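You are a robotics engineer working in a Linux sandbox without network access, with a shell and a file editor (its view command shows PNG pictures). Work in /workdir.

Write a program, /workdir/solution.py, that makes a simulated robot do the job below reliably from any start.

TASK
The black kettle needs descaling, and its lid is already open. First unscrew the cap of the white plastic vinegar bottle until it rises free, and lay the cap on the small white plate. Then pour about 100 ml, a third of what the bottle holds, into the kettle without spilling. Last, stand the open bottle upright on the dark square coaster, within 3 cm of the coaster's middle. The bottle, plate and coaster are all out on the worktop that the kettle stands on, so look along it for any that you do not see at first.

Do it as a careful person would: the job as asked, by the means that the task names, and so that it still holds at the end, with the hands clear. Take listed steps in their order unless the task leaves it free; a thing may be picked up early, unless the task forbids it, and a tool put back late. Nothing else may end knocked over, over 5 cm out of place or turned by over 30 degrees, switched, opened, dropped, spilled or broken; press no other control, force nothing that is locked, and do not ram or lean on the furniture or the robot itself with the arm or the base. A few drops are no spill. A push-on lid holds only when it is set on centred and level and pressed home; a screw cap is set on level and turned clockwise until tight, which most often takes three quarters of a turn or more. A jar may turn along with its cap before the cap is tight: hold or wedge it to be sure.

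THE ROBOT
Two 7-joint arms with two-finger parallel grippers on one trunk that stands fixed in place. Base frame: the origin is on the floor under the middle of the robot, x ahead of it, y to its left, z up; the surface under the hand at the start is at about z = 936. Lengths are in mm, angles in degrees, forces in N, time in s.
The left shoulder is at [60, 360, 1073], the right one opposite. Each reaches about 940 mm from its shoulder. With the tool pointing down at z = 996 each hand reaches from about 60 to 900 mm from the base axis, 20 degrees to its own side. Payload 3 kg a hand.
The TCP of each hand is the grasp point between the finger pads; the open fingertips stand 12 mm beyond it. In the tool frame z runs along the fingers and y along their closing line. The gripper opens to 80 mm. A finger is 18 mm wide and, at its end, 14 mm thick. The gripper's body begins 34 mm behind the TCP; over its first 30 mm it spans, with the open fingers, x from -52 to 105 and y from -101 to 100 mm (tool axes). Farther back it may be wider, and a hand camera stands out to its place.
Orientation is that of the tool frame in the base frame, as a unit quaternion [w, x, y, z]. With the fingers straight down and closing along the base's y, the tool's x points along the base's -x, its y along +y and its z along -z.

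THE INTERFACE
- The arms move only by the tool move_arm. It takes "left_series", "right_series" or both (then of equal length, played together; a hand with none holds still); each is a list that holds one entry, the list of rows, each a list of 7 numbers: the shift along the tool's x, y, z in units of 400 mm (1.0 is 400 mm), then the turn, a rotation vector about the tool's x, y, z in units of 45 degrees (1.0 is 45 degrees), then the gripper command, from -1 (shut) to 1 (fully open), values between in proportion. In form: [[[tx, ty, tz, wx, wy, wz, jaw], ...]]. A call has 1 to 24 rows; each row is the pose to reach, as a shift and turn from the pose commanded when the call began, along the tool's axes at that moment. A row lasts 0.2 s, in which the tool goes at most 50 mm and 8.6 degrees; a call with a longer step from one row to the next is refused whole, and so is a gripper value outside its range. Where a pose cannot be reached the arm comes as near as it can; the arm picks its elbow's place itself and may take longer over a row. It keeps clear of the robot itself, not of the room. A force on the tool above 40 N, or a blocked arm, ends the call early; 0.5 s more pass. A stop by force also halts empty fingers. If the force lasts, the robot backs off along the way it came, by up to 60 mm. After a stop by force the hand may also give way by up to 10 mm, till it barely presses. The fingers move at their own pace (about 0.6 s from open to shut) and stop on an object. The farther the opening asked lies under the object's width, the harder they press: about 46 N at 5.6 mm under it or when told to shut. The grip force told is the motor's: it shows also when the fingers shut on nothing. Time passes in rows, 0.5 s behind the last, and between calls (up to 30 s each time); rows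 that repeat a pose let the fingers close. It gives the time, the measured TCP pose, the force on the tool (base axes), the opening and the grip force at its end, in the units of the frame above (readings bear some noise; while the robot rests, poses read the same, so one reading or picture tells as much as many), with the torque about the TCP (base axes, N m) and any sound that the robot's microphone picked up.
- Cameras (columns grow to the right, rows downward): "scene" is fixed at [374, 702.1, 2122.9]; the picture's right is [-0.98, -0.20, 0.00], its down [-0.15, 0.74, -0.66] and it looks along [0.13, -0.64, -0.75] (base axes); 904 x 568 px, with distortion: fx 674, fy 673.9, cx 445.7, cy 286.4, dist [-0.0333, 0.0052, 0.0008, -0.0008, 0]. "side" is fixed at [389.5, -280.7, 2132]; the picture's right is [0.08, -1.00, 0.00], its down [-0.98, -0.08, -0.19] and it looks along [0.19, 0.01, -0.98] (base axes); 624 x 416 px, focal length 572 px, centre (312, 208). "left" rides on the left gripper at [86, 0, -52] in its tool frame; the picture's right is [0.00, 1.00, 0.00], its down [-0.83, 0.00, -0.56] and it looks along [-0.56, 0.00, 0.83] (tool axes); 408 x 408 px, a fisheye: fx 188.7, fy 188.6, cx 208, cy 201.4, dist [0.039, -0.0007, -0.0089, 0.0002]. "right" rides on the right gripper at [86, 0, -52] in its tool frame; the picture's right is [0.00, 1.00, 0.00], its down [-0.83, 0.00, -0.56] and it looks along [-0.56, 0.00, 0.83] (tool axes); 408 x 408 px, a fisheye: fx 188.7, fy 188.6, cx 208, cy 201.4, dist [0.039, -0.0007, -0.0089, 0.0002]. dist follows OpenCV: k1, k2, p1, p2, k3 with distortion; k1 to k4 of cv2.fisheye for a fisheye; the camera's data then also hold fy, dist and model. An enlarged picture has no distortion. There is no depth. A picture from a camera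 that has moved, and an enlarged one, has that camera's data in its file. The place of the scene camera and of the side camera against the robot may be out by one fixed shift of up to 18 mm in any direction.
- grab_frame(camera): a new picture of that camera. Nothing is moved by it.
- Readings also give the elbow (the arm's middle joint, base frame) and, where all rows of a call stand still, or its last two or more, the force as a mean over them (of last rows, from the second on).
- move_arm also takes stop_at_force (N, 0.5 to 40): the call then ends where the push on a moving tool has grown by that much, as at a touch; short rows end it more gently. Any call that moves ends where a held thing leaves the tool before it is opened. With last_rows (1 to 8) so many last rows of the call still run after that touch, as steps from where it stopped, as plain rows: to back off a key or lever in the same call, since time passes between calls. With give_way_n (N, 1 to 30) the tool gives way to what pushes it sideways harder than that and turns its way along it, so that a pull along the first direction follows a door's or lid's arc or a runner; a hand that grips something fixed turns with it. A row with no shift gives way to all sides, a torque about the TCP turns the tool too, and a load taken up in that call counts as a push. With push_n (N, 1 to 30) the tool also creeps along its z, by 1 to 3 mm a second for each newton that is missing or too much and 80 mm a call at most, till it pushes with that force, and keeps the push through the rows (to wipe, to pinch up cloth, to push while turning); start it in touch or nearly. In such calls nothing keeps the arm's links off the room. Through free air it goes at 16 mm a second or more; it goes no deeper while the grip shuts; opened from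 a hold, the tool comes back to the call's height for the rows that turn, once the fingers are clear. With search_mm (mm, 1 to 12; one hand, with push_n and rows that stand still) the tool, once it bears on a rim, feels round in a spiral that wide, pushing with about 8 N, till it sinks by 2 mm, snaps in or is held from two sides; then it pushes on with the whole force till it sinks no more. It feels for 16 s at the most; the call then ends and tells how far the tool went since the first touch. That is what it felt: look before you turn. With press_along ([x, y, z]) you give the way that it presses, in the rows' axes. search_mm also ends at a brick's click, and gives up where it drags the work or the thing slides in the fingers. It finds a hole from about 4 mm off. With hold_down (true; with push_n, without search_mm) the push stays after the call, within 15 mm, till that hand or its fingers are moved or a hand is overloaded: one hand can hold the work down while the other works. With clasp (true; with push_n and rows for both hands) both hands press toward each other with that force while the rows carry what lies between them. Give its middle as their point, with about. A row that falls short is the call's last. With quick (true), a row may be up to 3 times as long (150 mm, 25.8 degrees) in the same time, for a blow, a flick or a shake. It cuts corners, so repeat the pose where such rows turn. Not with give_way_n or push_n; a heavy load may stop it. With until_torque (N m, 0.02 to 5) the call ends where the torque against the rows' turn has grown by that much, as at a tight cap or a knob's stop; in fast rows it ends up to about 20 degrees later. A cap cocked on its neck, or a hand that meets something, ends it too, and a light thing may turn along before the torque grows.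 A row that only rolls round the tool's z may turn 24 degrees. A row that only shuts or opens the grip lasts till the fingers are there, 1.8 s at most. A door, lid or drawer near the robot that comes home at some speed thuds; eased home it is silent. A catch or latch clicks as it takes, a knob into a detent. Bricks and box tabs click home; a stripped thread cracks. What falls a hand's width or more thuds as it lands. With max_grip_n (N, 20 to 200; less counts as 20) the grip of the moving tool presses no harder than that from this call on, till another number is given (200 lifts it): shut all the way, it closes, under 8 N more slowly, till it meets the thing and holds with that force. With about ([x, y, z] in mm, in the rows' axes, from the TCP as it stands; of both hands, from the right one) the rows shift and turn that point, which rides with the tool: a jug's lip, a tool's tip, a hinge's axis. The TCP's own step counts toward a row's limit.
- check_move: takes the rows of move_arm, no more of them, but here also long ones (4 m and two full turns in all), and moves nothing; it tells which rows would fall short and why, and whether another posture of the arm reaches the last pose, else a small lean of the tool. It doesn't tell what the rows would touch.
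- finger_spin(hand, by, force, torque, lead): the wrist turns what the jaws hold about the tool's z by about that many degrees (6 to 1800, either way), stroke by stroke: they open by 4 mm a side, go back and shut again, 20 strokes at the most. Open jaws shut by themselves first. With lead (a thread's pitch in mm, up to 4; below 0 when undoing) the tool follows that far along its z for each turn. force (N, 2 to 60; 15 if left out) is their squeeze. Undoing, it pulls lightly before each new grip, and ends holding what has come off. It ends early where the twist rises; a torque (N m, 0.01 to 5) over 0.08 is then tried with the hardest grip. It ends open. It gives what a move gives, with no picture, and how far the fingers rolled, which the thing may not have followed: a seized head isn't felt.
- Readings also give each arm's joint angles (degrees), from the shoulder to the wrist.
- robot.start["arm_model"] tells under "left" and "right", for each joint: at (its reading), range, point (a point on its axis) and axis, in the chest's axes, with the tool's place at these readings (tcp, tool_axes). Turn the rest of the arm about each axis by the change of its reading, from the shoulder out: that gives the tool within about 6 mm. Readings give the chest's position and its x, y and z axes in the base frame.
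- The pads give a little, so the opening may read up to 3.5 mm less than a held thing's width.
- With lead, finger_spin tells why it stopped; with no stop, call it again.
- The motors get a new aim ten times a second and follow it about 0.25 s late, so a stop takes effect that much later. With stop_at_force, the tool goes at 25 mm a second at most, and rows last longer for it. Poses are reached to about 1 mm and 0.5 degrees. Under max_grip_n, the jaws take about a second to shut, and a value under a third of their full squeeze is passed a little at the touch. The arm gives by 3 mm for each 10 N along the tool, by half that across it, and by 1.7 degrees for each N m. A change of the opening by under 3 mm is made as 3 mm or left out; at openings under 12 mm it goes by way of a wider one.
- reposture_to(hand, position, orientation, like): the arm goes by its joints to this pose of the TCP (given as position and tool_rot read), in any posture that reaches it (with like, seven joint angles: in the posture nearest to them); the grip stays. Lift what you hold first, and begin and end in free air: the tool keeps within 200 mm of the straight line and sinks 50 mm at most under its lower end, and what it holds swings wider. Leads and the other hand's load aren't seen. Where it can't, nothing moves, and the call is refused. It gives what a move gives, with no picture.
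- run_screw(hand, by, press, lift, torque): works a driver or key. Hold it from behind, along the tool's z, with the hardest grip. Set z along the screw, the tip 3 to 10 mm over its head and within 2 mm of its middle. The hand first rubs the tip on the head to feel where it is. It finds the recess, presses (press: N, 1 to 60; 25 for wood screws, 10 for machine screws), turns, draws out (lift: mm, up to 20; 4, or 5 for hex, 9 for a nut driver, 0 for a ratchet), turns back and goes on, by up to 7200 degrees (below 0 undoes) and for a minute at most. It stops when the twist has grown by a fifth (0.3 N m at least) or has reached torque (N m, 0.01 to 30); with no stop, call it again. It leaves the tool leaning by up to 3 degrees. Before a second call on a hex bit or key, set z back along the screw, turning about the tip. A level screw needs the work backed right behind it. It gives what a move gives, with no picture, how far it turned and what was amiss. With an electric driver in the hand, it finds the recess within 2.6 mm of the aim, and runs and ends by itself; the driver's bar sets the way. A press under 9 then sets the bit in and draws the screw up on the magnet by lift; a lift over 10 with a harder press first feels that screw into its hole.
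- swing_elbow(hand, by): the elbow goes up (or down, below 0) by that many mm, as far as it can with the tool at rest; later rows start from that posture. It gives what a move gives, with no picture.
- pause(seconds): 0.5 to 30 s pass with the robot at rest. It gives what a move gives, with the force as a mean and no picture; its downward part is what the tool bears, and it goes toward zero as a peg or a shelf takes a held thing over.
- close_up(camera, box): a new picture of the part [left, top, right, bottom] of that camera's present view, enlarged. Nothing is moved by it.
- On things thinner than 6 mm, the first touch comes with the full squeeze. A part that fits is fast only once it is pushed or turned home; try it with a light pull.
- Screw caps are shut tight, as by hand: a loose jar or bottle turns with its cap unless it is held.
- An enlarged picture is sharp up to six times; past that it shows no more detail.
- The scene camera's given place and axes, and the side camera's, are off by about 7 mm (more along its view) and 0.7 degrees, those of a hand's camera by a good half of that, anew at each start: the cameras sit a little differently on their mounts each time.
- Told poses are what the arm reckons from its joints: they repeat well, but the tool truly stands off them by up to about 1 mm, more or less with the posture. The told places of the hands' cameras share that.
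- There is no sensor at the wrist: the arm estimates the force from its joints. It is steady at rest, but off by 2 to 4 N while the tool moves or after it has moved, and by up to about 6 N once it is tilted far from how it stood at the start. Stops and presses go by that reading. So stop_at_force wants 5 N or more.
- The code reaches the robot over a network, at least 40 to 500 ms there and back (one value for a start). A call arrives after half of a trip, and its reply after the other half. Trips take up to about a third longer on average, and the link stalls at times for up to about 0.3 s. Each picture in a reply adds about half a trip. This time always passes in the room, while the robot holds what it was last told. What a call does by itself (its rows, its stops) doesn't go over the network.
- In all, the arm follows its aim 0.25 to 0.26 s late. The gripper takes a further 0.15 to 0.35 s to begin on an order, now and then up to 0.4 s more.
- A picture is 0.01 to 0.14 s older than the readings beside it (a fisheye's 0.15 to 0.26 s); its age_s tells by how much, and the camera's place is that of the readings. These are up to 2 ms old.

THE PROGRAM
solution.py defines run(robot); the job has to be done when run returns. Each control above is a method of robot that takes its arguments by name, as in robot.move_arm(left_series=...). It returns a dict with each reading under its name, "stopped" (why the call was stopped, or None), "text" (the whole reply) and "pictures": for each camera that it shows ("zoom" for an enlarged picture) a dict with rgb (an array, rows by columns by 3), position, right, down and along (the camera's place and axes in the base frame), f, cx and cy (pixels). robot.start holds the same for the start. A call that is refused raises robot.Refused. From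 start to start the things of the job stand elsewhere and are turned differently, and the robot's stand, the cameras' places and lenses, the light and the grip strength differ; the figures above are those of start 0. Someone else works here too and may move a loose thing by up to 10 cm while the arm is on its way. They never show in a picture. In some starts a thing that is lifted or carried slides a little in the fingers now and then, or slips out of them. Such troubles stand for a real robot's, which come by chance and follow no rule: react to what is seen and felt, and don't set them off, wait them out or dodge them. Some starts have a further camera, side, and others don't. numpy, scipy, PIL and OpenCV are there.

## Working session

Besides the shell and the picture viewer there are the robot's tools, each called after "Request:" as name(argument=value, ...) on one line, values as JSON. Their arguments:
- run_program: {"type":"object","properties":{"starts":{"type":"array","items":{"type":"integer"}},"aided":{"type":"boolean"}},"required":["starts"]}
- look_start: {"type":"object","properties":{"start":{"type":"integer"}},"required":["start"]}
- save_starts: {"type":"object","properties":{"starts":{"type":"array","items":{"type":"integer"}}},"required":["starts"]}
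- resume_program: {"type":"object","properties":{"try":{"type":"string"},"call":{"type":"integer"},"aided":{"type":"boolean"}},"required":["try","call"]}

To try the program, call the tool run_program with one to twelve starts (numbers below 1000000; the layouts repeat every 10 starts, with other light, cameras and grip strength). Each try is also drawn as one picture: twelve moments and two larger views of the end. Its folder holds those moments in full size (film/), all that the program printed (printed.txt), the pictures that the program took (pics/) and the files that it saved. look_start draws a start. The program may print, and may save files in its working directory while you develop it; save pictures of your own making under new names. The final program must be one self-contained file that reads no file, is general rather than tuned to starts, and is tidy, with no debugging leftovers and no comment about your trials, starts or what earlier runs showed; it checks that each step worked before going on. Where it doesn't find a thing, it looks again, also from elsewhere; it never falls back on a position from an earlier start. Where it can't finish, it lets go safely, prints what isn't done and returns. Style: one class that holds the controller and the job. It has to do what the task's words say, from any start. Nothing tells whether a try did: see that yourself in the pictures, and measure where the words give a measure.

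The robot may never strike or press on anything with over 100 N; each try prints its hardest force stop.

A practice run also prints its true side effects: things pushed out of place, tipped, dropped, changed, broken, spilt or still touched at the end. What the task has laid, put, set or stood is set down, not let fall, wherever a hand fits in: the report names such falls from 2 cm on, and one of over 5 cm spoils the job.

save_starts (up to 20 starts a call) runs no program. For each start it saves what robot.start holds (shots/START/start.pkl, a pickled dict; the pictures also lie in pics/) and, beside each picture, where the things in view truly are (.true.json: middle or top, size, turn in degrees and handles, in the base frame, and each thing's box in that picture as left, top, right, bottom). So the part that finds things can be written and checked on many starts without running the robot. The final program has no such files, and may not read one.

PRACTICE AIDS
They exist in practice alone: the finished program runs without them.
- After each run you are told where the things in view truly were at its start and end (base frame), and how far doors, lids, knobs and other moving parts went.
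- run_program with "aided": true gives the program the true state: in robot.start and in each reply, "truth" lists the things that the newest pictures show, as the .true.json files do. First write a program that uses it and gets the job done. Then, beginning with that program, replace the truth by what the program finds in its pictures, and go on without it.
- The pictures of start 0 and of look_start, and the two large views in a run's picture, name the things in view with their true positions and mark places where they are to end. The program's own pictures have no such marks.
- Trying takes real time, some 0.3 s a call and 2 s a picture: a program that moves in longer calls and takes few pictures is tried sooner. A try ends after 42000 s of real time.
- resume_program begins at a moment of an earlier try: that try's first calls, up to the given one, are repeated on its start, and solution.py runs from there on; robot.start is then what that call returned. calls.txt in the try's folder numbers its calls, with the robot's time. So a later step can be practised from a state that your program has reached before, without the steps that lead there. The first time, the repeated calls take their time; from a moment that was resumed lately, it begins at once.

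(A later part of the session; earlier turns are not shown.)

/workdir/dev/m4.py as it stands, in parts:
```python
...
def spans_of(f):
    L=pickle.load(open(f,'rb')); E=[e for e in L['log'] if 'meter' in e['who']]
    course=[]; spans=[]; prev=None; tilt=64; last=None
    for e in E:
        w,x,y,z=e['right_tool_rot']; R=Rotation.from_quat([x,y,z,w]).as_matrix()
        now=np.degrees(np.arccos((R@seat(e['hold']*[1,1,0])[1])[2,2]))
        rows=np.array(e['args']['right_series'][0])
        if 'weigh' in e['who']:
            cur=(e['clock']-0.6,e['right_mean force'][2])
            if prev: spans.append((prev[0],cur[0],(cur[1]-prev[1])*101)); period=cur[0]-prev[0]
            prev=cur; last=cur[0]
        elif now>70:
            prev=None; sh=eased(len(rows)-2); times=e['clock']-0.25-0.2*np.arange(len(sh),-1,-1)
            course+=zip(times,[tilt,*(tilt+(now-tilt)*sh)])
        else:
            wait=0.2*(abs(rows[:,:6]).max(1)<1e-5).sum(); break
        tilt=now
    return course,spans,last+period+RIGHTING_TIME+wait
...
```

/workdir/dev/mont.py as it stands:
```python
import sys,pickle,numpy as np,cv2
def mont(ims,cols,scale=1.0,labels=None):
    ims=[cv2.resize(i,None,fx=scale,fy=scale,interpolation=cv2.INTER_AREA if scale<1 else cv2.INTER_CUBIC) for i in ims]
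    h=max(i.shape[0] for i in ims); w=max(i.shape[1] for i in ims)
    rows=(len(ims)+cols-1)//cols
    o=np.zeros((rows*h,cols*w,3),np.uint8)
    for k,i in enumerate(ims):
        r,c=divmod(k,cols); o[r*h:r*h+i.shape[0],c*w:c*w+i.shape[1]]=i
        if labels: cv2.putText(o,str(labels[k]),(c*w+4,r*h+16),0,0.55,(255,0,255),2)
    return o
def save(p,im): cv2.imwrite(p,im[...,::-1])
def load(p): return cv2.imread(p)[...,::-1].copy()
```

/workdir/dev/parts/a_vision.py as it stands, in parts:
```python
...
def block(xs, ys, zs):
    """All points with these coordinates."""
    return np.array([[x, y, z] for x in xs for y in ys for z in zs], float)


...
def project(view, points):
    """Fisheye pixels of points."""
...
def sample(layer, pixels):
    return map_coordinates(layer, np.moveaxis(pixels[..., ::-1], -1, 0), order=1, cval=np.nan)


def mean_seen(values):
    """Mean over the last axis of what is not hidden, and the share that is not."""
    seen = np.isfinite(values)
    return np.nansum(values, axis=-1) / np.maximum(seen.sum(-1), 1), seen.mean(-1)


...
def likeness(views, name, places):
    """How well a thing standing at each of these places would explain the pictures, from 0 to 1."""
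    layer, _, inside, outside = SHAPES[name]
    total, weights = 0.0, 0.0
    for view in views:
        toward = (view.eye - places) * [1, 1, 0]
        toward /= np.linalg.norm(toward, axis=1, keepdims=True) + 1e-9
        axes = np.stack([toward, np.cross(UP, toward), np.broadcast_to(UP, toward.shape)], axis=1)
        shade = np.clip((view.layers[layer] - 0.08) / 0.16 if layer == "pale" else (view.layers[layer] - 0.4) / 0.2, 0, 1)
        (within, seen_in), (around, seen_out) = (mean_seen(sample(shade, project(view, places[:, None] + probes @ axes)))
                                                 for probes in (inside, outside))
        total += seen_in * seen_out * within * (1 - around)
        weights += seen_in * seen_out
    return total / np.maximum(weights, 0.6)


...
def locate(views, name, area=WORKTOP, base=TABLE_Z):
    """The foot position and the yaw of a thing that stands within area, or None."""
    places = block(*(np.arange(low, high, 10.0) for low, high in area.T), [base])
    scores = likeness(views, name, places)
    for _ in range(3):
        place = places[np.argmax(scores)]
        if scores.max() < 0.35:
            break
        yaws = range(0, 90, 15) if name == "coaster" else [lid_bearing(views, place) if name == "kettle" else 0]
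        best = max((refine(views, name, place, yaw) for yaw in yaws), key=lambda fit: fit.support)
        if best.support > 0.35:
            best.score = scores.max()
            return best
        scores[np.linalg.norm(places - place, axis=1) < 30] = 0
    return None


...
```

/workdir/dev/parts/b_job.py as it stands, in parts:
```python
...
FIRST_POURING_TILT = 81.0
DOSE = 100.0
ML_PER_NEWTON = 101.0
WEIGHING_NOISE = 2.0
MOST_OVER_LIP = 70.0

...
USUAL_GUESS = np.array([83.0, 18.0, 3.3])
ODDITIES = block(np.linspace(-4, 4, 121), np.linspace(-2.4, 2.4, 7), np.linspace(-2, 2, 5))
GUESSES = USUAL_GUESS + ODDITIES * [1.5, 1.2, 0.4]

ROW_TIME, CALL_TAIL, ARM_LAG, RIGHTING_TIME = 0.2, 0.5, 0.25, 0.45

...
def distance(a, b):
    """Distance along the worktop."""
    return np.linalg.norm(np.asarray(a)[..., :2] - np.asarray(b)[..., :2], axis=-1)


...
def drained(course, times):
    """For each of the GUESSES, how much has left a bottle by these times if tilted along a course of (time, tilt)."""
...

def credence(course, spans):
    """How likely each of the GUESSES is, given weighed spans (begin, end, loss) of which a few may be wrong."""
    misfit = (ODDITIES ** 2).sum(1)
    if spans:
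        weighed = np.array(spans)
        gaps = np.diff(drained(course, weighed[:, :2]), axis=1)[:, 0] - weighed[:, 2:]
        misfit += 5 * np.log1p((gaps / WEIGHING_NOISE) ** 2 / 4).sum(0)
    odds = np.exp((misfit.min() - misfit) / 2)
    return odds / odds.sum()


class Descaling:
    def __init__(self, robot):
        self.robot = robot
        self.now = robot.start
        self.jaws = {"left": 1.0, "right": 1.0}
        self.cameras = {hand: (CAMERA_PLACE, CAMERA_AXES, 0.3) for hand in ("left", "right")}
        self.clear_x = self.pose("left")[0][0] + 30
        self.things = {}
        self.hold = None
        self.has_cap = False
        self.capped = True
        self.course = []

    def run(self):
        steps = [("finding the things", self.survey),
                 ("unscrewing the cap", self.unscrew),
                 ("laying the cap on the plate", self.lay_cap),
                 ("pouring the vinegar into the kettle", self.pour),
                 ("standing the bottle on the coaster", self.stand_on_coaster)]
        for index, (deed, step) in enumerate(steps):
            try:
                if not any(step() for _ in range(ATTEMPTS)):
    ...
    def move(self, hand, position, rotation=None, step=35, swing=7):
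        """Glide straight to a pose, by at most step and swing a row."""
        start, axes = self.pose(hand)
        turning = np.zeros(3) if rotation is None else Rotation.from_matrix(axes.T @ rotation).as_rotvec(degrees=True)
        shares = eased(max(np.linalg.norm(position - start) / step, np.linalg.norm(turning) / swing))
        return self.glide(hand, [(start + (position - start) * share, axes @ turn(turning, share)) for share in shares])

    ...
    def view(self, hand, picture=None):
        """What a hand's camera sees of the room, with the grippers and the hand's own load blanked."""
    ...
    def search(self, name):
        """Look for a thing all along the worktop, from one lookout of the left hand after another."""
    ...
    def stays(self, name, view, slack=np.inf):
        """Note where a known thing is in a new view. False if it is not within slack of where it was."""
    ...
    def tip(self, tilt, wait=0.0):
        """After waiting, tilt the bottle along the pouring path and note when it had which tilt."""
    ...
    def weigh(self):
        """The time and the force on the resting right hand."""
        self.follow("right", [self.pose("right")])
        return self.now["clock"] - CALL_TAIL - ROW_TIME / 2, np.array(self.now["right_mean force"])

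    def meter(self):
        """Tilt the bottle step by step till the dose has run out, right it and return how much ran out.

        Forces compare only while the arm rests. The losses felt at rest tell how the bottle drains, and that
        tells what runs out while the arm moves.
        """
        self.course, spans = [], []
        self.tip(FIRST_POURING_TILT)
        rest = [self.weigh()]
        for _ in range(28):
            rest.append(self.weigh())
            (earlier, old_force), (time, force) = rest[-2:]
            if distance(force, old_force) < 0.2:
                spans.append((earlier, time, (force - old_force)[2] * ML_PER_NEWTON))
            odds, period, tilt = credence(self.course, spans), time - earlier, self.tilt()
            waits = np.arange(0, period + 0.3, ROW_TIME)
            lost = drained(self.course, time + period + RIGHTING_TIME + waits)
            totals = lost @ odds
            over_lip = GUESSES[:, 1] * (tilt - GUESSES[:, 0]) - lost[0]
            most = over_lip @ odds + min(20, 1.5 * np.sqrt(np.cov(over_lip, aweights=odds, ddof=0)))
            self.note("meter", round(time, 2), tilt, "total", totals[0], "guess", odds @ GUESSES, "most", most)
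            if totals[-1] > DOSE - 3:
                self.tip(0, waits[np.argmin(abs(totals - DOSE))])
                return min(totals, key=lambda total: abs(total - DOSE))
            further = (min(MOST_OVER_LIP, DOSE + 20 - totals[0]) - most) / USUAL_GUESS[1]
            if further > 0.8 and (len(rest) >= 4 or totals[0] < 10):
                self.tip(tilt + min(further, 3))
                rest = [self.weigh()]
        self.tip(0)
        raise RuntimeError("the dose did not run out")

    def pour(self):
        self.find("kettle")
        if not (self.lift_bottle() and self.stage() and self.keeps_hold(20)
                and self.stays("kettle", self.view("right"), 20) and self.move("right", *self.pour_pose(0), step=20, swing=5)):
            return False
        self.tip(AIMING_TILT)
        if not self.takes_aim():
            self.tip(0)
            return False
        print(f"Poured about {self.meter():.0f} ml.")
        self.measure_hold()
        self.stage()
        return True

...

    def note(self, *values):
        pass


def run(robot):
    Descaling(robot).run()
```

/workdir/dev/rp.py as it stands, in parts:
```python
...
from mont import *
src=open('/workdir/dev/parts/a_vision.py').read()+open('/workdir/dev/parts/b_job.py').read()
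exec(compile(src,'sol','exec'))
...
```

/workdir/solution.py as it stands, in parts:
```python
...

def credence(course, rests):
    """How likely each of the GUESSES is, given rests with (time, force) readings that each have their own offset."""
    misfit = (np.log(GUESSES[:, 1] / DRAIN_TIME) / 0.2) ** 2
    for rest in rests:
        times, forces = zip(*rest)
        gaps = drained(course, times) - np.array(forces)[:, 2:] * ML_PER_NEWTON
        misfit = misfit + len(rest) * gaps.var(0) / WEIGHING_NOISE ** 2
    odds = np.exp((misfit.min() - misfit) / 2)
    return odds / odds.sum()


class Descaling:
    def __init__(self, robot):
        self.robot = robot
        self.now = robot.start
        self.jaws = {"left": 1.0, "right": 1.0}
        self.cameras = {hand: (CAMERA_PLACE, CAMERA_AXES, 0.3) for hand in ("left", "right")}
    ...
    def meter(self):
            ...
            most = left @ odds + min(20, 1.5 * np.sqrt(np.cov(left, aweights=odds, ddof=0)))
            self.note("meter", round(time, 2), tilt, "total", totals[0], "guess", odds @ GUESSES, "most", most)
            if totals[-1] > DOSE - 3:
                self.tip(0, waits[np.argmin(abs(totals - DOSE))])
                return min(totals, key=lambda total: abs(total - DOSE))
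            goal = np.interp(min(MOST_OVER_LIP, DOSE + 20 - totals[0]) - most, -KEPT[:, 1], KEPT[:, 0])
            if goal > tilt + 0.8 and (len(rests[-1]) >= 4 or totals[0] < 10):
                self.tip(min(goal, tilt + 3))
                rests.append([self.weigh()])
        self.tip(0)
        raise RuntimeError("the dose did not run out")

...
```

```bash
cd /workdir; cat > dev/sim_meter.py <<'EOF'
"""offline test of meter() against a stand-in flow law"""
from rp import *
from multiprocessing import Pool
KEPT = np.array([(66, 512), (70, 485), (74, 443), (78, 378), (82, 299), (86, 218), (90, 139), (94, 70), (97, 35)], float)
class Fake(Descaling):
    def __init__(s,V0,law,lat,rs,k,glitch):
        s.V=s.V0=V0; s.law=law; s.lat=lat; s.t=0; s.cmd=[(-1,64.)]; s.course=[]; s.now={'clock':0}; s.off=rs.randn()*.5; s.rs=rs; s.bias=np.zeros(3); s.active=0; s.top=0; s.k=k*(1+rs.randn()*0.05); s.glitch=glitch; s.fresh=False; s.noise=rs.uniform(.005,.022); s.peak=0
    def adv(s,T):
        W=[]
        for _ in range(int(round(T/0.01))):
            s.t+=0.01; th=np.interp(s.t-0.25,*np.transpose(s.cmd[-40:]))+s.off; s.active+=0.01*(th>74); s.top=max(s.top,th)
            q=s.law(max(s.V-(300+s.k*(np.interp(th,*KEPT.T)-300)),0)); s.V-=0.01*q; W.append(s.V); s.peak=max(s.peak,q)
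        return np.mean(W)
    def pose(s,h): return None
    def tilt(s): return s.cmd[-1][1]+s.rs.randn()*0.05
    def pour_pose(s,a): return a
    def follow(s,h,poses):
        s.adv(s.lat*s.rs.uniform(1,1.5)); s.cmd.append((s.t,s.cmd[-1][1])); mv=any(p is not None for p in poses); e=s.rs.randn()*.25
        for i,p in enumerate(poses): s.cmd.append((s.t+0.2*(i+1),s.cmd[-1][1] if p is None else p+e))
        m=s.adv(0.2*len(poses)); s.adv(0.5)
        if mv: s.bias=s.rs.randn(3)*0.6
        g=s.rs.randn()*0.2*(s.fresh and s.rs.rand()<s.glitch); s.fresh=mv
        s.now={'clock':round(s.t,1),'right_mean force':np.round(s.bias+[0,0,g-m/101]+s.rs.randn(3)*s.noise,2)}
    def glide(s,h,poses): s.follow(h,poses); return True
LAWS={'lin3.3':lambda e:e/3.3,'lin2.5':lambda e:e/2.5,'lin4.5':lambda e:e/4.5,'pow1.5':lambda e:13*(e/45)**1.5,'pow2':lambda e:13*(e/45)**2}
def case(a):
    name,k,glitch=a; rs=np.random.RandomState(0); R=[]; fails=0
    for V0 in (200,240,270,285,300,330,360,400):
        r=[]
        for _ in range(8):
            f=Fake(V0,LAWS[name],rs.uniform(.04,.5),rs,k,glitch)
            try: f.meter()
            except RuntimeError: fails+=1
            r.append((f.V0-f.V,f.active,f.top,f.peak))
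        R.append(r)
    R=np.array(R); return f"{a} mean {R[...,0].mean(1).round()} min/max {R[...,0].min():.0f} {R[...,0].max():.0f} sd {R[...,0].std():.1f} time {R[...,1].mean(1).round()} top {R[...,2].max():.1f} peak {R[...,3].max():.0f} fails {fails}"
if __name__=='__main__':
    with Pool(4) as p:
        for s in p.imap(case,[('lin3.3',.9,0),('lin3.3',.9,.1),('lin3.3',.9,.5),('lin3.3',.75,.05),('lin3.3',1.05,.05),('lin2.5',.9,.05),('lin4.5',.9,.05),('pow1.5',.9,.05),('pow2',.9,.05)]): print(s)
EOF
cd dev; nproc; time OMP_NUM_THREADS=1 python3 sim_meter.py
```

```text
2
('lin3.3', 0.9, 0) mean [ 84.  95.  98.  99. 100. 105. 113. 125.] min/max 75 151 sd 13.4 time [25. 25. 20. 18. 18. 15. 16. 11.] top 93.9 peak 27 fails 0
('lin3.3', 0.9, 0.1) mean [ 81.  89.  98. 101. 105. 116. 113. 135.] min/max 49 183 sd 20.3 time [26. 21. 21. 21. 19. 17. 14. 12.] top 93.8 peak 30 fails 0
('lin3.3', 0.9, 0.5) mean [ 86.  92.  92. 104. 110. 112. 118. 136.] min/max 65 171 sd 19.9 time [25. 23. 20. 20. 19. 17. 16. 13.] top 94.5 peak 28 fails 0
('lin3.3', 0.75, 0.05) mean [ 67.  78.  91.  91.  95. 106. 107. 119.] min/max 57 143 sd 17.3 time [29. 24. 24. 19. 19. 18. 16. 12.] top 94.8 peak 24 fails 0
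('lin3.3', 1.05, 0.05) mean [ 98.  99. 108. 117. 110. 112. 118. 125.] min/max 78 142 sd 11.8 time [24. 24. 19. 19. 16. 14. 15. 11.] top 93.6 peak 27 fails 0
('lin2.5', 0.9, 0.05) mean [ 90.  95.  99. 107. 107. 106. 114. 141.] min/max 77 163 sd 17.0 time [24. 22. 21. 19. 20. 15. 15. 12.] top 94.0 peak 33 fails 0
('lin4.5', 0.9, 0.05) mean [ 81.  87.  99. 100. 100. 107. 111. 115.] min/max 60 130 sd 12.8 time [26. 25. 21. 21. 20. 17. 15. 12.] top 94.0 peak 20 fails 0
('pow1.5', 0.9, 0.05) mean [ 86.  91. 100.  98. 106. 108. 114. 138.] min/max 74 155 sd 17.8 time [28. 20. 21. 19. 20. 19. 15. 13.] top 94.3 peak 35 fails 0
('pow2', 0.9, 0.05) mean [ 86.  88. 100. 104. 108. 112. 119. 142.] min/max 76 177 sd 19.4 time [25. 23. 22. 20. 20. 17. 16. 13.] top 94.3 peak 45 fails 0
real	0m38.040s
user	1m8.599s
sys	0m0.868s
```

```bash
cd /workdir; python3 - <<'EOF'
p='/workdir/dev/parts/b_job.py'; s=open(p).read()
def rep(a,b,end=None):
    global s
    i=s.index(a); j=s.index(end,i) if end else i+len(a)
    s=s[:i]+b+s[j:]
rep("def credence(course, spans):",'''def credence(course, rests):
    """How likely each of the GUESSES is, given rests with (time, force) readings that each have their own offset.

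    A rest's first reading may be wrong, as the arm sometimes still creeps then.
    """
    misfit = (ODDITIES ** 2).sum(1)
    for rest in rests:
        if len(rest) > 1:
            times, forces = zip(*rest)
            gaps = (drained(course, times) - np.array(forces)[:, 2:] * ML_PER_NEWTON) / WEIGHING_NOISE
            misfit += np.minimum(len(rest) * gaps.var(0), (len(rest) - 1) * gaps[1:].var(0) + STRAY_MISFIT)
    odds = np.exp((misfit.min() - misfit) / 2)
    return odds / odds.sum()


''',"class Descaling:")
rep("WEIGHING_NOISE = 2.0\n","WEIGHING_NOISE = 1.5\nSTRAY_MISFIT = 8.0\n")
rep("        self.course, spans = [], []",'''        self.course = []
        self.tip(FIRST_POURING_TILT)
        rests = [[self.weigh()]]
        for _ in range(28):
            (earlier, old_force), (time, force) = rests[-1][-1], self.weigh()
            if distance(force, old_force) > 0.2:
                rests.append([])
            rests[-1].append((time, force))
            odds, period, tilt = credence(self.course, rests), time - earlier, self.tilt()
''',"            waits = np.arange")
rep("(len(rest) >= 4 or totals[0] < 10)","(len(rests[-1]) >= NREST or totals[0] < 10)")
rep("                rest = [self.weigh()]","                rests.append([self.weigh()])")
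rep("ROW_TIME, CALL_TAIL","NREST = 4\nROW_TIME, CALL_TAIL")
open(p,'w').write(s)
EOF
cat > dev/sim2.py <<'EOF'
from sim_meter import *
import rp
def case2(a):
    sd0,span,noise,nrest,stray=a
    rp.ODDITIES=block(np.linspace(-span,span,121),np.linspace(-2.4,2.4,7),np.linspace(-2,2,3)*.7); rp.GUESSES=rp.USUAL_GUESS+rp.ODDITIES*[sd0,1.2,.4]
    rp.WEIGHING_NOISE=noise; rp.NREST=nrest; rp.STRAY_MISFIT=stray
    R=[]; fails=0
    for i in range(150):
        rs=np.random.RandomState(i); V0=(240,270,300,330,360)[i%5]
        f=Fake(V0,LAWS[rs.choice(['lin3.3','lin3.3','lin2.5','lin4.5','pow1.5'])],rs.uniform(.04,.5),rs,rs.uniform(.8,1),.08)
        try: f.meter()
        except RuntimeError: fails+=1
        R.append((f.V0-f.V,f.active,f.peak))
    R=np.array(R); return f"{a} mean {R[:,0].reshape(-1,5).mean(0).round()} min/max {R[:,0].min():.0f} {R[:,0].max():.0f} rms {np.sqrt(((R[:,0]-100)**2).mean()):.1f} time {R[:,1].mean():.1f} peak {R[:,2].max():.0f} fails {fails}"
if __name__=='__main__':
    with Pool(2) as p:
        for s in p.imap(case2,eval(sys.argv[1])): print(s,flush=True)
EOF
cd dev; time OMP_NUM_THREADS=1 python3 sim2.py "[(1.5,4,1.5,4,8),(2.2,3,1.5,4,8),(2.2,3,1.5,5,8),(2.2,3,1.5,6,8),(2.2,3,1.2,5,8),(2.2,3,2,5,6),(3,2.2,1.5,5,8),(2.2,3,1.5,5,5)]"
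```

```text
(1.5, 4, 1.5, 4, 8) mean [ 96. 100. 105. 108. 111.] min/max 73 143 rms 10.9 time 18.7 peak 28 fails 0
(2.2, 3, 1.5, 4, 8) mean [ 97. 101. 105. 107. 106.] min/max 77 128 rms 9.4 time 18.9 peak 28 fails 0
(2.2, 3, 1.5, 5, 8) mean [ 97.  99. 104. 106. 106.] min/max 66 138 rms 9.7 time 20.0 peak 27 fails 0
(2.2, 3, 1.5, 6, 8) mean [ 98. 100. 104. 106. 105.] min/max 70 133 rms 9.3 time 21.4 peak 26 fails 0
(2.2, 3, 1.2, 5, 8) mean [ 98. 101. 104. 104. 105.] min/max 73 137 rms 9.9 time 20.0 peak 27 fails 0
(2.2, 3, 2, 5, 6) mean [ 98.  99. 103. 107. 107.] min/max 69 138 rms 9.6 time 20.0 peak 27 fails 0
(3, 2.2, 1.5, 5, 8) mean [ 99. 100. 104. 105. 105.] min/max 65 135 rms 9.6 time 20.0 peak 27 fails 0
(2.2, 3, 1.5, 5, 5) mean [ 99. 100. 104. 105. 107.] min/max 73 138 rms 10.7 time 19.6 peak 27 fails 0
real	1m19.196s
user	2m34.393s
sys	0m0.471s
```

```bash
cd /workdir; cat > dev/sim3.py <<'EOF'
from sim_meter import *
import rp
rp.ODDITIES=block(np.linspace(-3,3,121),np.linspace(-2.4,2.4,7),np.linspace(-2,2,3)*.7); rp.GUESSES=rp.USUAL_GUESS+rp.ODDITIES*[2.2,1.2,.4]
def one(i):
    rs=np.random.RandomState(i); V0=(260,280,300,320,340)[i%5]; law=rs.choice(['lin3.3','lin3.3','lin2.5','lin4.5','pow1.5'])
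    f=Fake(V0,LAWS[law],rs.uniform(.04,.5),rs,rs.uniform(.8,1),.08); N=[]; f.note=lambda *a:N.append(a)
    est=f.meter(); return dict(i=i,V0=V0,law=law,lat=f.lat,noise=f.noise,k=f.k*20,est=est,got=f.V0-f.V,N=N)
if __name__=='__main__':
    with Pool(2) as p: R=p.map(one,range(400))
    e=np.array([r['got']-100 for r in R]); print('rms',np.sqrt((e**2).mean()),'mean',e.mean(),'est sd',np.std([r['est'] for r in R]),'>20:',(abs(e)>20).mean(),'>25:',(abs(e)>25).mean())
    for key in('lat','noise','k','V0'):
        x=np.array([r[key] for r in R]); o=np.argsort(x); print(key,[(round(x[c].mean(),3),round(e[c].mean(),1),round(e[c].std(),1)) for c in np.array_split(o,4)])
    for law in LAWS: print(law,[(round(np.mean(v),1),round(np.std(v),1)) for v in [[r['got']-100 for r in R if r['law']==law]] if v])
    for j in np.argsort(-abs(e))[:4]:
        r=R[j]; print({k:(round(v,3) if isinstance(v,float) else v) for k,v in r.items() if k!='N'})
        print('   ',' | '.join('%.1f %.1f T%.0f %.1f'%(n[1],n[2],n[4],n[6][0]) for n in r['N']))
EOF
cd dev; time OMP_NUM_THREADS=1 python3 sim3.py | sed 's/np.float64//g'
```

```text
rms 8.969435060121329 mean 3.181186213240504 est sd 3.7158210775522043 >20: 0.0375 >25: 0.0075
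lat [((0.101), (1.5), (8.1)), ((0.212), (2.4), (7.0)), ((0.323), (3.1), (8.5)), ((0.434), (5.8), (9.2))]
noise [((0.007), (2.5), (6.5)), ((0.012), (3.3), (7.0)), ((0.016), (3.6), (8.9)), ((0.02), (3.3), (10.4))]
k [((16.175), (-0.3), (7.3)), ((17.509), (2.2), (8.2)), ((18.581), (3.9), (7.5)), ((20.02), (6.9), (8.7))]
V0 [((264.0), (0.8), (9.6)), ((288.0), (3.9), (7.0)), ((312.0), (4.2), (8.3)), ((336.0), (3.9), (8.0))]
lin3.3 [((1.8), (8.6))]
lin2.5 [((4.6), (7.9))]
lin4.5 [((1.6), (7.2))]
pow1.5 [((6.2), (8.3))]
pow2 []
{'i': 325, 'V0': 260, 'law': np.str_('lin3.3'), 'lat': 0.491, 'noise': 0.018, 'k': 18.716, 'est': (114.199), 'got': (140.334)}
    4.9 81.1 T0 83.6 | 9.3 84.4 T31 82.2 | 10.6 84.4 T4 85.1 | 15.0 87.0 T30 85.0 | 16.2 86.9 T35 84.7 | 17.5 86.9 T35 84.8 | 21.8 90.3 T78 84.9 | 23.2 90.2 T89 84.8 | 24.6 90.3 T88 84.8 | 28.9 91.9 T114 84.9
{'i': 38, 'V0': 320, 'law': np.str_('lin3.3'), 'lat': 0.453, 'noise': 0.02, 'k': 20.511, 'est': (113.72), 'got': (132.247)}
    4.4 81.0 T0 83.6 | 8.5 84.2 T35 81.5 | 9.8 84.1 T39 81.5 | 11.2 84.1 T46 81.2 | 15.5 86.9 T88 81.2 | 16.9 86.8 T93 81.2 | 18.1 86.8 T94 81.1 | 22.2 87.9 T114 81.2
{'i': 212, 'V0': 300, 'law': np.str_('lin3.3'), 'lat': 0.117, 'noise': 0.018, 'k': 16.136, 'est': (107.031), 'got': (126.215)}
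    3.3 80.7 T2 83.0 | 6.3 83.5 T26 81.3 | 7.1 83.6 T8 83.5 | 10.1 86.5 T32 83.5 | 11.0 86.6 T27 84.2 | 11.8 86.5 T39 83.5 | 14.8 89.5 T75 83.5 | 15.7 89.4 T82 83.4 | 16.5 89.4 T85 83.4 | 19.5 90.8 T107 83.4
{'i': 121, 'V0': 280, 'law': np.str_('lin2.5'), 'lat': 0.404, 'noise': 0.014, 'k': 20.719, 'est': (103.158), 'got': (124.926)}
    4.3 80.8 T1 83.1 | 8.3 84.0 T16 82.7 | 9.5 84.0 T13 83.1 | 10.8 84.1 T8 83.7 | 14.8 87.2 T48 83.6 | 16.1 87.2 T53 83.7 | 17.4 87.2 T58 83.6 | 21.3 90.0 T103 83.5
real	0m21.302s
user	0m41.228s
sys	0m0.171s
```

```bash
cd /workdir; python3 - <<'EOF'
p='/workdir/dev/parts/b_job.py'; s=open(p).read()
def rep(a,b,end=None):
    global s
    i=s.index(a); j=s.index(end,i) if end else i+len(a)
    s=s[:i]+b+s[j:]
rep("NREST = 4\n","")
rep("ODDITIES = block(","""ODDITIES = block(np.linspace(-3, 3, 121), np.linspace(-2.4, 2.4, 7), np.linspace(-2, 2, 5))
GUESSES = USUAL_GUESS + ODDITIES * [2.2, 1.2, 0.4]

""","ROW_TIME, CALL_TAIL")
rep("    def meter(self):",'''    def meter(self):
        """Tilt the bottle step by step till the dose has run out, right it and return how much ran out.

        Forces compare only while the arm rests. The losses felt at rest tell how the bottle drains, and that
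        tells what runs out while the arm moves.
        """
        self.course, rests = [], [[]]
        self.tip(FIRST_POURING_TILT)
        for _ in range(34):
            begun = self.now["clock"]
            time, force = self.weigh()
            if rests[-1] and distance(force, rests[-1][-1][1]) > 0.2:
                rests.append([])
            rests[-1].append((time, force))
            odds, period, tilt = credence(self.course, rests), self.now["clock"] - begun, self.tilt()
            waits = np.arange(0, period + 0.3, ROW_TIME)
            lost = drained(self.course, time + period + RIGHTING_TIME + waits)
            totals = lost @ odds
            over_lip = GUESSES[:, 1] * (tilt - GUESSES[:, 0]) - lost[0]
            most = over_lip @ odds + min(20, 1.5 * np.sqrt(np.cov(over_lip, aweights=odds, ddof=0)))
            self.note("meter", round(time, 2), tilt, "total", totals[0], "guess", odds @ GUESSES, "most", most)
            if totals[-1] > DOSE - 3:
                self.tip(0, waits[np.argmin(abs(totals - DOSE))])
                return min(totals, key=lambda total: abs(total - DOSE))
            further = (min(MOST_OVER_LIP, DOSE + 20 - totals[0]) - most) / USUAL_GUESS[1]
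            if further > 0.8 and len(rests[-1]) >= (2 if totals[0] < 10 else 4):
                self.tip(tilt + min(further, 3))
                rests.append([])
        self.tip(0)
        raise RuntimeError("the dose did not run out")

''',"    def pour(self):")
open(p,'w').write(s)
EOF
sed -i '/^rp.ODDITIES/d' dev/sim3.py
python3 - <<'EOF'
p='/workdir/dev/m4.py'; s=open(p).read()
s=s.replace("cur=(e['clock']-0.6,e['right_mean force'][2])","cur=(e['clock']-0.6,np.array(e['right_mean force']))")
s=s.replace("if prev: spans.append((prev[0],cur[0],(cur[1]-prev[1])*101)); period=cur[0]-prev[0]","if prev: spans[-1].append(cur); period=cur[0]-prev[0]\n            else: spans.append([cur])")
open(p,'w').write(s)
EOF
cd dev; OMP_NUM_THREADS=1 python3 sim3.py | sed 's/np.float64//g' | cut -c1-260; python3 m4.py 016 013; OMP_NUM_THREADS=1 python3 sim_meter.py
```

```text
rms 9.631841066147464 mean 1.1350091556985473 est sd 2.153716613751368 >20: 0.04 >25: 0.015
lat [((0.101), (-1.4), (7.5)), ((0.212), (2.6), (10.0)), ((0.323), (1.4), (9.9)), ((0.434), (1.9), (10.1))]
noise [((0.007), (-0.9), (6.0)), ((0.012), (0.7), (8.1)), ((0.016), (1.5), (9.5)), ((0.02), (3.2), (12.8))]
k [((16.175), (-1.0), (9.5)), ((17.509), (0.3), (12.1)), ((18.581), (1.5), (7.6)), ((20.02), (3.8), (7.7))]
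V0 [((264.0), (-1.8), (7.7)), ((288.0), (1.8), (8.1)), ((312.0), (1.4), (9.9)), ((336.0), (3.1), (11.4))]
lin3.3 [((0.2), (9.6))]
lin2.5 [((2.6), (8.6))]
lin4.5 [((-1.5), (8.6))]
pow1.5 [((4.1), (10.4))]
pow2 []
{'i': 234, 'V0': 340, 'law': np.str_('lin3.3'), 'lat': 0.262, 'noise': 0.022, 'k': 17.578, 'est': (99.732), 'got': (165.318)}
    2.9 80.9 T2 83.0 | 3.9 80.9 T17 80.2 | 4.9 80.9 T9 81.6 | 7.4 83.7 T28 81.5 | 8.4 83.7 T54 80.0 | 9.4 83.7 T2 84.7 | 11.9 86.8 T23 84.6 | 12.9 86.9 T33 84.0 | 13.9 86.9 T58 82.8 | 15.0 86.9 T69 82.6 | 17.5 89.0 T93 82.7
{'i': 208, 'V0': 320, 'law': np.str_('pow1.5'), 'lat': 0.435, 'noise': 0.019, 'k': 15.947, 'est': (100.145), 'got': (149.044)}
    3.1 80.4 T1 83.0 | 4.5 80.5 T0 83.4 | 7.3 83.5 T8 83.4 | 8.5 83.5 T10 83.4 | 9.8 83.5 T4 84.2 | 12.8 86.4 T27 84.3 | 14.1 86.4 T32 84.3 | 15.3 86.5 T36 84.1 | 16.6 86.5 T27 84.8 | 19.6 89.5 T64 84.7 | 20.9 89.5 T72 84.7 | 22.2 89.5 T73 84.7 | 23.5 89.5 T75
{'i': 244, 'V0': 340, 'law': np.str_('lin2.5'), 'lat': 0.337, 'noise': 0.018, 'k': 17.289, 'est': (103.909), 'got': (135.714)}
    3.2 80.5 T2 83.0 | 4.4 80.6 T2 82.8 | 7.1 84.1 T17 82.8 | 8.3 84.1 T3 84.9 | 10.8 87.2 T24 84.9 | 11.9 87.2 T70 82.3 | 13.0 87.2 T67 82.8 | 14.1 87.3 T81 82.2 | 16.7 88.6 T104 81.9
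{'i': 144, 'V0': 340, 'law': np.str_('pow1.5'), 'lat': 0.45, 'noise': 0.014, 'k': 17.153, 'est': (102.63), 'got': (131.079)}
    3.4 80.9 T2 83.0 | 4.6 81.0 T16 80.3 | 6.0 81.0 T9 81.4 | 8.9 84.1 T36 81.4 | 10.2 84.1 T41 81.4 | 11.4 84.2 T33 82.0 | 12.7 84.1 T39 81.6 | 15.8 86.9 T73 81.6 | 17.0 86.9 T78 81.6 | 18.2 86.8 T82 81.6 | 19.4 86.8 T85 81.6 | 22.4 88.0 T103 81.6
013_start20 total 100 sd 6.9 [83.6 18.   3.3] final 89.9 0.036s
016_start23 total 97 sd 6.6 [81.3 17.   3.4] final 87.5 0.032s
016_start29 total 89 sd 5.2 [82.3 17.1  3.3] final 87.9 0.032s
016_start50 total 106 sd 7.7 [82.7 17.7  3.4] final 89.3 0.038s
016_start51 total 111 sd 7.0 [83.6 17.8  3.1] final 90.4 0.051s
016_start52 total 97 sd 5.6 [82.6 18.5  3.3] final 88.5 0.030s
016_start53 total 2 sd 7.1 [83.  18.   3.3] final 80.7 0.005s
016_start54 total 106 sd 7.5 [83.2 17.4  3.2] final 89.9 0.039s
016_start55 total 99 sd 6.8 [82.2 18.7  3.2] final 88.0 0.028s
016_start56 total 104 sd 7.5 [82.7 17.6  3.4] final 89.3 0.036s
016_start57 total 97 sd 5.7 [82.  17.   3.4] final 88.3 0.031s
016_start58 total 87 sd 5.0 [82.2 16.2  3.2] final 87.9 0.045s
016_start59 total 98 sd 5.6 [81.7 17.   3.2] final 87.8 0.034s
('lin3.3', 0.9, 0) mean [ 93.  97.  97. 102.  99. 110. 103. 114.] min/max 86 149 sd 11.0 time [27. 22. 19. 18. 19. 17. 15.  9.] top 94.7 peak 27 fails 0
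('lin3.3', 0.9, 0.1) mean [ 89. 104.  98. 101. 100. 102.  98. 114.] min/max 73 139 sd 11.6 time [26. 24. 19. 20. 17. 16. 14. 10.] top 94.7 peak 27 fails 0
('lin3.3', 0.9, 0.5) mean [ 92.  94.  98.  98.  94.  98. 101. 117.] min/max 79 172 sd 13.3 time [26. 24. 20. 20. 18. 15. 14. 11.] top 94.7 peak 27 fails 0
('lin3.3', 0.75, 0.05) mean [ 79.  87.  94.  93.  94. 100.  92. 109.] min/max 72 135 sd 11.5 time [32. 24. 23. 20. 19. 18. 15. 10.] top 96.1 peak 26 fails 0
('lin3.3', 1.05, 0.05) mean [ 99.  93. 103. 105. 104. 105. 105. 112.] min/max 81 137 sd 10.3 time [24. 19. 18. 20. 17. 15. 14. 11.] top 93.8 peak 29 fails 0
('lin2.5', 0.9, 0.05) mean [ 93.  99. 103.  99. 100. 109. 104. 135.] min/max 86 162 sd 15.4 time [26. 23. 19. 19. 18. 16. 14. 10.] top 95.0 peak 33 fails 0
('lin4.5', 0.9, 0.05) mean [ 90.  94.  96.  94.  98.  99. 100.  97.] min/max 81 116 sd 6.5 time [26. 22. 21. 20. 18. 16. 15. 11.] top 95.0 peak 18 fails 0
('pow1.5', 0.9, 0.05) mean [ 91.  99. 103. 102. 106. 102. 107. 107.] min/max 73 148 sd 10.0 time [25. 22. 21. 18. 19. 17. 16. 11.] top 95.7 peak 36 fails 0
('pow2', 0.9, 0.05) mean [ 94. 101. 107. 104. 109. 108. 109. 124.] min/max 87 175 sd 12.7 time [26. 23. 23. 20. 20. 17. 16. 13.] top 96.1 peak 45 fails 0
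```

```bash
cd /workdir; python3 - <<'EOF'
p='/workdir/dev/parts/b_job.py'; s=open(p).read()
def rep(a,b,end=None):
    global s
    i=s.index(a); j=s.index(end,i) if end else i+len(a)
    s=s[:i]+b+s[j:]
rep('''        self.follow("right", [self.pose("right")])
        return self.now["clock"] - CALL_TAIL - ROW_TIME / 2,''','''        self.follow("right", [self.pose("right")] * WEIGHING_ROWS)
        return self.now["clock"] - CALL_TAIL - ROW_TIME * WEIGHING_ROWS / 2,''')
rep("WEIGHING_NOISE = 1.5","WEIGHING_ROWS = 2\nNREST, NQUICK = 4, 2\nWEIGHING_NOISE = 1.5")
rep("(2 if totals[0] < 10 else 4)","(NQUICK if totals[0] < 10 else NREST)")
rep("lost = drained(self.course, time + period + RIGHTING_TIME + waits)",'lost = drained(self.course, self.now["clock"] + delay + RIGHTING_TIME + waits)')
rep("            waits = np.arange(0, period + 0.3, ROW_TIME)","            delay = period - CALL_TAIL - ROW_TIME * WEIGHING_ROWS\n            waits = np.arange(0, period + 0.3, ROW_TIME)")
rep("0.2, 0.5, 0.25, 0.45","0.2, 0.5, 0.25, 0.55")
open(p,'w').write(s)
p='/workdir/dev/sim_meter.py'; s=open(p).read()
s=s.replace("s.rs.randn(3)*s.noise,2)","s.rs.randn(3)*s.noise/len(poses)**.5,2)").replace("g=s.rs.randn()*0.2*","g=s.rs.randn()*0.2/len(poses)**.5*")
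open(p,'w').write(s)
EOF
cat > dev/sim2.py <<'EOF'
from sim_meter import *
import rp
rp.ODDITIES=block(np.linspace(-3,3,91),np.linspace(-2.4,2.4,5),np.linspace(-2,2,3)*.7); rp.GUESSES=rp.USUAL_GUESS+rp.ODDITIES*[2.2,1.2,.4]
def case2(a):
    rp.WEIGHING_ROWS,rp.WEIGHING_NOISE,rp.NREST,rp.NQUICK,rp.STRAY_MISFIT=a
    R=[]; fails=0
    for i in range(400):
        rs=np.random.RandomState(i); V0=(260,280,300,320,340)[i%5]
        f=Fake(V0,LAWS[rs.choice(['lin3.3','lin3.3','lin2.5','lin4.5','pow1.5'])],rs.uniform(.04,.5),rs,rs.uniform(.8,1),.05)
        try: f.meter()
        except RuntimeError: fails+=1
        R.append((f.V0-f.V,f.active,f.peak))
    R=np.array(R); e=R[:,0]-100; return f"{a} mean {R[:,0].reshape(-1,5).mean(0).round()} min/max {R[:,0].min():.0f} {R[:,0].max():.0f} rms {np.sqrt((e**2).mean()):.1f} >20 {(abs(e)>20).mean():.3f} time {R[:,1].mean():.1f} peak {R[:,2].max():.0f} fails {fails}"
if __name__=='__main__':
    with Pool(2) as p:
        for s in p.imap(case2,eval(sys.argv[1])): print(s,flush=True)
EOF
cd dev; time OMP_NUM_THREADS=1 python3 sim2.py "[(1,1.5,4,2,8),(1,2,4,3,8),(2,1.5,4,2,8),(2,1.5,4,3,8),(2,1.5,3,3,8),(3,1.2,3,2,8),(3,1.2,3,3,8),(3,1.2,4,2,8),(4,1.2,3,2,8),(3,1,4,3,8)]"
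```

```text
(1, 1.5, 4, 2, 8) mean [ 98. 102. 101. 102. 103.] min/max 72 165 rms 9.2 >20 0.033 time 18.4 peak 30 fails 0
(1, 2, 4, 3, 8) mean [ 97. 100. 100. 102. 101.] min/max 70 132 rms 7.6 >20 0.013 time 19.6 peak 31 fails 0
(2, 1.5, 4, 2, 8) mean [ 99. 102. 101. 101. 102.] min/max 74 150 rms 7.7 >20 0.013 time 20.0 peak 29 fails 0
(2, 1.5, 4, 3, 8) mean [ 99. 101. 100. 103. 101.] min/max 78 128 rms 6.6 >20 0.007 time 21.5 peak 30 fails 0
(2, 1.5, 3, 3, 8) mean [ 98. 100. 100. 104. 101.] min/max 76 130 rms 7.4 >20 0.020 time 19.9 peak 30 fails 0
(3, 1.2, 3, 2, 8) mean [ 98. 102. 100. 102. 102.] min/max 75 141 rms 7.7 >20 0.018 time 19.8 peak 30 fails 0
(3, 1.2, 3, 3, 8) mean [ 99. 100. 101. 103. 101.] min/max 77 125 rms 6.7 >20 0.013 time 21.4 peak 29 fails 0
(3, 1.2, 4, 2, 8) mean [100. 103. 101. 101. 103.] min/max 78 135 rms 7.5 >20 0.013 time 21.8 peak 28 fails 0
(4, 1.2, 3, 2, 8) mean [ 98. 102. 101. 102. 103.] min/max 78 141 rms 7.9 >20 0.020 time 21.1 peak 30 fails 0
(3, 1, 4, 3, 8) mean [100. 101. 100. 102. 102.] min/max 81 124 rms 6.4 >20 0.005 time 23.4 peak 29 fails 0
real	3m43.680s
user	6m59.628s
sys	0m3.979s
```

```bash
cd /workdir; python3 - <<'EOF'
p='/workdir/dev/parts/b_job.py'; s=open(p).read()
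def rep(a,b,end=None):
    global s
    i=s.index(a); j=s.index(end,i) if end else i+len(a)
    s=s[:i]+b+s[j:]
rep("NREST, NQUICK = 4, 2\n","READINGS_PER_TILT = 4\n")
rep("(NQUICK if totals[0] < 10 else NREST)","READINGS_PER_TILT")
rep("for _ in range(34):","for _ in range(10 * READINGS_PER_TILT):")
open(p,'w').write(s)
EOF
sed -n '/^DOSE/,/^ROW_TIME/p;/def weigh/,/def pour(self)/p' dev/parts/b_job.py
cat > dev/mk_final.py <<'EOF'
import re
s=open('/workdir/dev/parts/a_vision.py').read()+open('/workdir/dev/parts/b_job.py').read()
s=s.replace('''    def note(self, *values):
        pass

''','')
s=''.join(l for l in s.splitlines(True) if 'self.note(' not in l and 'best.score' not in l)
s=s.replace('\n\ndef run(robot)','\n\n\ndef run(robot)').replace('\n\n\n\ndef run','\n\n\ndef run')
open('/workdir/solution.py','w').write(s)
for i,l in enumerate(s.splitlines(),1):
    if len(l)>120: print('LONG',i,len(l),l)
EOF
python3 dev/mk_final.py; python3 -c "import solution"; python3 -m pyflakes solution.py 2>&1 | head; cd dev; OMP_NUM_THREADS=1 python3 sim3.py | sed 's/np.float64//g' | cut -c1-200 | head -9
```

```text
DOSE = 100.0
ML_PER_NEWTON = 101.0
WEIGHING_ROWS = 2
READINGS_PER_TILT = 4
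WEIGHING_NOISE = 1.5
STRAY_MISFIT = 8.0
MOST_OVER_LIP = 70.0

# What stands over the lip drains away exponentially. A guess names the tilt at which the bottle begins to run,
# how much each further degree brings over the lip, and the time constant of the draining.
USUAL_GUESS = np.array([83.0, 18.0, 3.3])
ODDITIES = block(np.linspace(-3, 3, 121), np.linspace(-2.4, 2.4, 7), np.linspace(-2, 2, 5))
GUESSES = USUAL_GUESS + ODDITIES * [2.2, 1.2, 0.4]

ROW_TIME, CALL_TAIL, ARM_LAG, RIGHTING_TIME = 0.2, 0.5, 0.25, 0.55
    def weigh(self):
        """The time and the force on the resting right hand."""
        self.follow("right", [self.pose("right")] * WEIGHING_ROWS)
        return self.now["clock"] - CALL_TAIL - ROW_TIME * WEIGHING_ROWS / 2, np.array(self.now["right_mean force"])

    def meter(self):
        """Tilt the bottle step by step till the dose has run out, right it and return how much ran out.

        Forces compare only while the arm rests. The losses felt at rest tell how the bottle drains, and that
        tells what runs out while the arm moves.
        """
        self.course, rests = [], [[]]
        self.tip(FIRST_POURING_TILT)
        for _ in range(10 * READINGS_PER_TILT):
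            begun = self.now["clock"]
            time, force = self.weigh()
            if rests[-1] and distance(force, rests[-1][-1][1]) > 0.2:
                rests.append([])
            rests[-1].append((time, force))
            odds, period, tilt = credence(self.course, rests), self.now["clock"] - begun, self.tilt()
            delay = period - CALL_TAIL - ROW_TIME * WEIGHING_ROWS
            waits = np.arange(0, period + 0.3, ROW_TIME)
            lost = drained(self.course, self.now["clock"] + delay + RIGHTING_TIME + waits)
            totals = lost @ odds
            over_lip = GUESSES[:, 1] * (tilt - GUESSES[:, 0]) - lost[0]
            most = over_lip @ odds + min(20, 1.5 * np.sqrt(np.cov(over_lip, aweights=odds, ddof=0)))
            self.note("meter", round(time, 2), tilt, "total", totals[0], "guess", odds @ GUESSES, "most", most)
            if totals[-1] > DOSE - 3:
                self.tip(0, waits[np.argmin(abs(totals - DOSE))])
                return min(totals, key=lambda total: abs(total - DOSE))
            further = (min(MOST_OVER_LIP, DOSE + 20 - totals[0]) - most) / USUAL_GUESS[1]
            if further > 0.8 and len(rests[-1]) >= READINGS_PER_TILT:
                self.tip(tilt + min(further, 3))
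                rests.append([])
        self.tip(0)
        raise RuntimeError("the dose did not run out")

    def pour(self):
LONG 69 122                np.vstack([block([0], [-106, 106], [10, 30]), block([75], [-75, 75], [0]), block([106], [-30, 30], [0])])),
LONG 217 122         shade = np.clip((view.layers[layer] - 0.08) / 0.16 if layer == "pale" else (view.layers[layer] - 0.4) / 0.2, 0, 1)
LONG 218 121         (within, seen_in), (around, seen_out) = (mean_seen(sample(shade, project(view, places[:, None] + probes @ axes)))
LONG 867 127                 and self.stays("kettle", self.view("right"), 20) and self.move("right", *self.pour_pose(0), step=20, swing=5)):
python3.13: No module named pyflakes
rms 6.408131784711131 mean 0.7377089676193438 est sd 2.520195040008653 >20: 0.005 >25: 0.0
lat [((0.101), (-0.4), (5.8)), ((0.212), (1.0), (6.0)), ((0.323), (1.1), (6.7)), ((0.434), (1.2), (6.8))]
noise [((0.007), (-0.0), (5.7)), ((0.012), (0.8), (5.5)), ((0.016), (0.3), (6.4)), ((0.02), (1.8), (7.5))]
k [((16.175), (-3.1), (6.4)), ((17.509), (-0.3), (5.2)), ((18.581), (1.0), (4.7)), ((20.02), (5.3), (6.0))]
V0 [((264.0), (0.5), (6.4)), ((288.0), (0.9), (6.3)), ((312.0), (1.1), (6.3)), ((336.0), (0.6), (6.4))]
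lin3.3 [((-0.2), (6.2))]
lin2.5 [((3.3), (5.6))]
lin4.5 [((-2.0), (5.8))]
pow1.5 [((2.8), (6.4))]
```

```bash
cd /workdir; python3 - <<'EOF'
def edit(p,pairs):
    s=open(p).read()
    for a,b in pairs:
        assert s.count(a)==1,a
        s=s.replace(a,b)
    open(p,'w').write(s)
edit('/workdir/dev/parts/a_vision.py',[
("""               np.vstack([block([0], [-106, 106], [10, 30]), block([75], [-75, 75], [0]), block([106], [-30, 30], [0])])),
""","""               np.vstack([block([0], [-106, 106], [10, 30]), block([75], [-75, 75], [0]),
                          block([106], [-30, 30], [0])])),
"""),
("""    total, weights = 0.0, 0.0
""","""    low, span = (0.08, 0.16) if layer == "pale" else (0.4, 0.2)
    total, weights = 0.0, 0.0
"""),
("""        shade = np.clip((view.layers[layer] - 0.08) / 0.16 if layer == "pale" else (view.layers[layer] - 0.4) / 0.2, 0, 1)
        (within, seen_in), (around, seen_out) = (mean_seen(sample(shade, project(view, places[:, None] + probes @ axes)))
                                                 for probes in (inside, outside))
""","""        shade = np.clip((view.layers[layer] - low) / span, 0, 1)
        within, seen_in = mean_seen(sample(shade, project(view, places[:, None] + inside @ axes)))
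        around, seen_out = mean_seen(sample(shade, project(view, places[:, None] + outside @ axes)))
""")])
edit('/workdir/dev/parts/b_job.py',[
("""                and self.stays("kettle", self.view("right"), 20) and self.move("right", *self.pour_pose(0), step=20, swing=5)):
""","""                and self.stays("kettle", self.view("right"), 20)
                and self.move("right", *self.pour_pose(0), step=20, swing=5)):
"""),
("""# What stands over the lip drains away exponentially. A guess names the tilt at which the bottle begins to run,
# how much each further degree brings over the lip, and the time constant of the draining.
""","""# What stands over the lip drains away exponentially. A guess names the tilt at which the bottle begins to run,
# how much each further degree brings over the lip, and the time constant of the draining. Its oddities tell
# how many standard deviations these three lie from the usual.
"""),
("""ROW_TIME, CALL_TAIL, ARM_LAG, RIGHTING_TIME = 0.2, 0.5, 0.25, 0.55
""","""ROW_TIME = 0.2
CALL_TAIL = 0.5
ARM_LAG = 0.25
RIGHTING_TIME = 0.55
"""),
])
EOF
python3 dev/mk_final.py; python3 - <<'EOF'
import ast,re
s=open('/workdir/solution.py').read(); t=ast.parse(s)
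names=[n.id for n in ast.walk(t) if isinstance(n,ast.Name) and isinstance(n.ctx,ast.Load)]+[n.attr for n in ast.walk(t) if isinstance(n,ast.Attribute) and isinstance(n.ctx,ast.Load)]
defs=[n.name for n in ast.walk(t) if isinstance(n,(ast.FunctionDef,ast.ClassDef))]+[n.id for n in ast.walk(t) if isinstance(n,ast.Name) and isinstance(n.ctx,ast.Store)]
print('unused',sorted({d for d in defs if d not in names}))
import builtins,solution
stores={n.id for n in ast.walk(t) if isinstance(n,ast.Name) and isinstance(n.ctx,ast.Store)}|{a.arg for n in ast.walk(t) if isinstance(n,ast.arguments) for a in n.args+([n.kwarg] if n.kwarg else [])}|set(defs)|set(dir(solution))|set(dir(builtins))
print('undefined',{n.id for n in ast.walk(t) if isinstance(n,ast.Name)}-stores)
print(len(s.splitlines()), [l for l in s.splitlines() if re.search(r'truth|note\(|score\b|open\(',l)])
EOF
tail -60 solution.py
```

```text
unused ['_', '__init__']
undefined {'trouble'}
907 []
            begun = self.now["clock"]
            time, force = self.weigh()
            if rests[-1] and distance(force, rests[-1][-1][1]) > 0.2:
                rests.append([])
            rests[-1].append((time, force))
            odds, period, tilt = credence(self.course, rests), self.now["clock"] - begun, self.tilt()
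            delay = period - CALL_TAIL - ROW_TIME * WEIGHING_ROWS
            waits = np.arange(0, period + 0.3, ROW_TIME)
            lost = drained(self.course, self.now["clock"] + delay + RIGHTING_TIME + waits)
            totals = lost @ odds
            over_lip = GUESSES[:, 1] * (tilt - GUESSES[:, 0]) - lost[0]
            most = over_lip @ odds + min(20, 1.5 * np.sqrt(np.cov(over_lip, aweights=odds, ddof=0)))
            if totals[-1] > DOSE - 3:
                self.tip(0, waits[np.argmin(abs(totals - DOSE))])
                return min(totals, key=lambda total: abs(total - DOSE))
            further = (min(MOST_OVER_LIP, DOSE + 20 - totals[0]) - most) / USUAL_GUESS[1]
            if further > 0.8 and len(rests[-1]) >= READINGS_PER_TILT:
                self.tip(tilt + min(further, 3))
                rests.append([])
        self.tip(0)
        raise RuntimeError("the dose did not run out")

    def pour(self):
        self.find("kettle")
        if not (self.lift_bottle() and self.stage() and self.keeps_hold(20)
                and self.stays("kettle", self.view("right"), 20)
                and self.move("right", *self.pour_pose(0), step=20, swing=5)):
            return False
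        self.tip(AIMING_TILT)
        if not self.takes_aim():
            self.tip(0)
            return False
        print(f"Poured about {self.meter():.0f} ml.")
        self.measure_hold()
        self.stage()
        return True

    def stand_on_coaster(self):
        if not self.lift_bottle():
            return False
        heading = self.heading_for(self.find("coaster"))
        if not self.carry(self.things["coaster"].foot + [-30, -130, 45], heading - 10):
            return False
        self.measure_hold()
        if not self.stays("coaster", self.view("left"), 20):
            self.stage()
            return False
        if not self.set_down(self.things["coaster"].foot + COASTER_HEIGHT * UP, heading):
            return False
        self.release_bottle()
        self.stays("bottle", self.view("right"))
        self.move("right", self.pose("right")[0] - 160 * Y)
        bottle, view = self.find("bottle"), self.view("left")
        hide(view, [part * [1.2, 1.2, 1] + bottle for part in BODY_PARTS])
        self.stays("coaster", view)
        return distance(bottle, self.find("coaster")) < 20


def run(robot):
    Descaling(robot).run()
```

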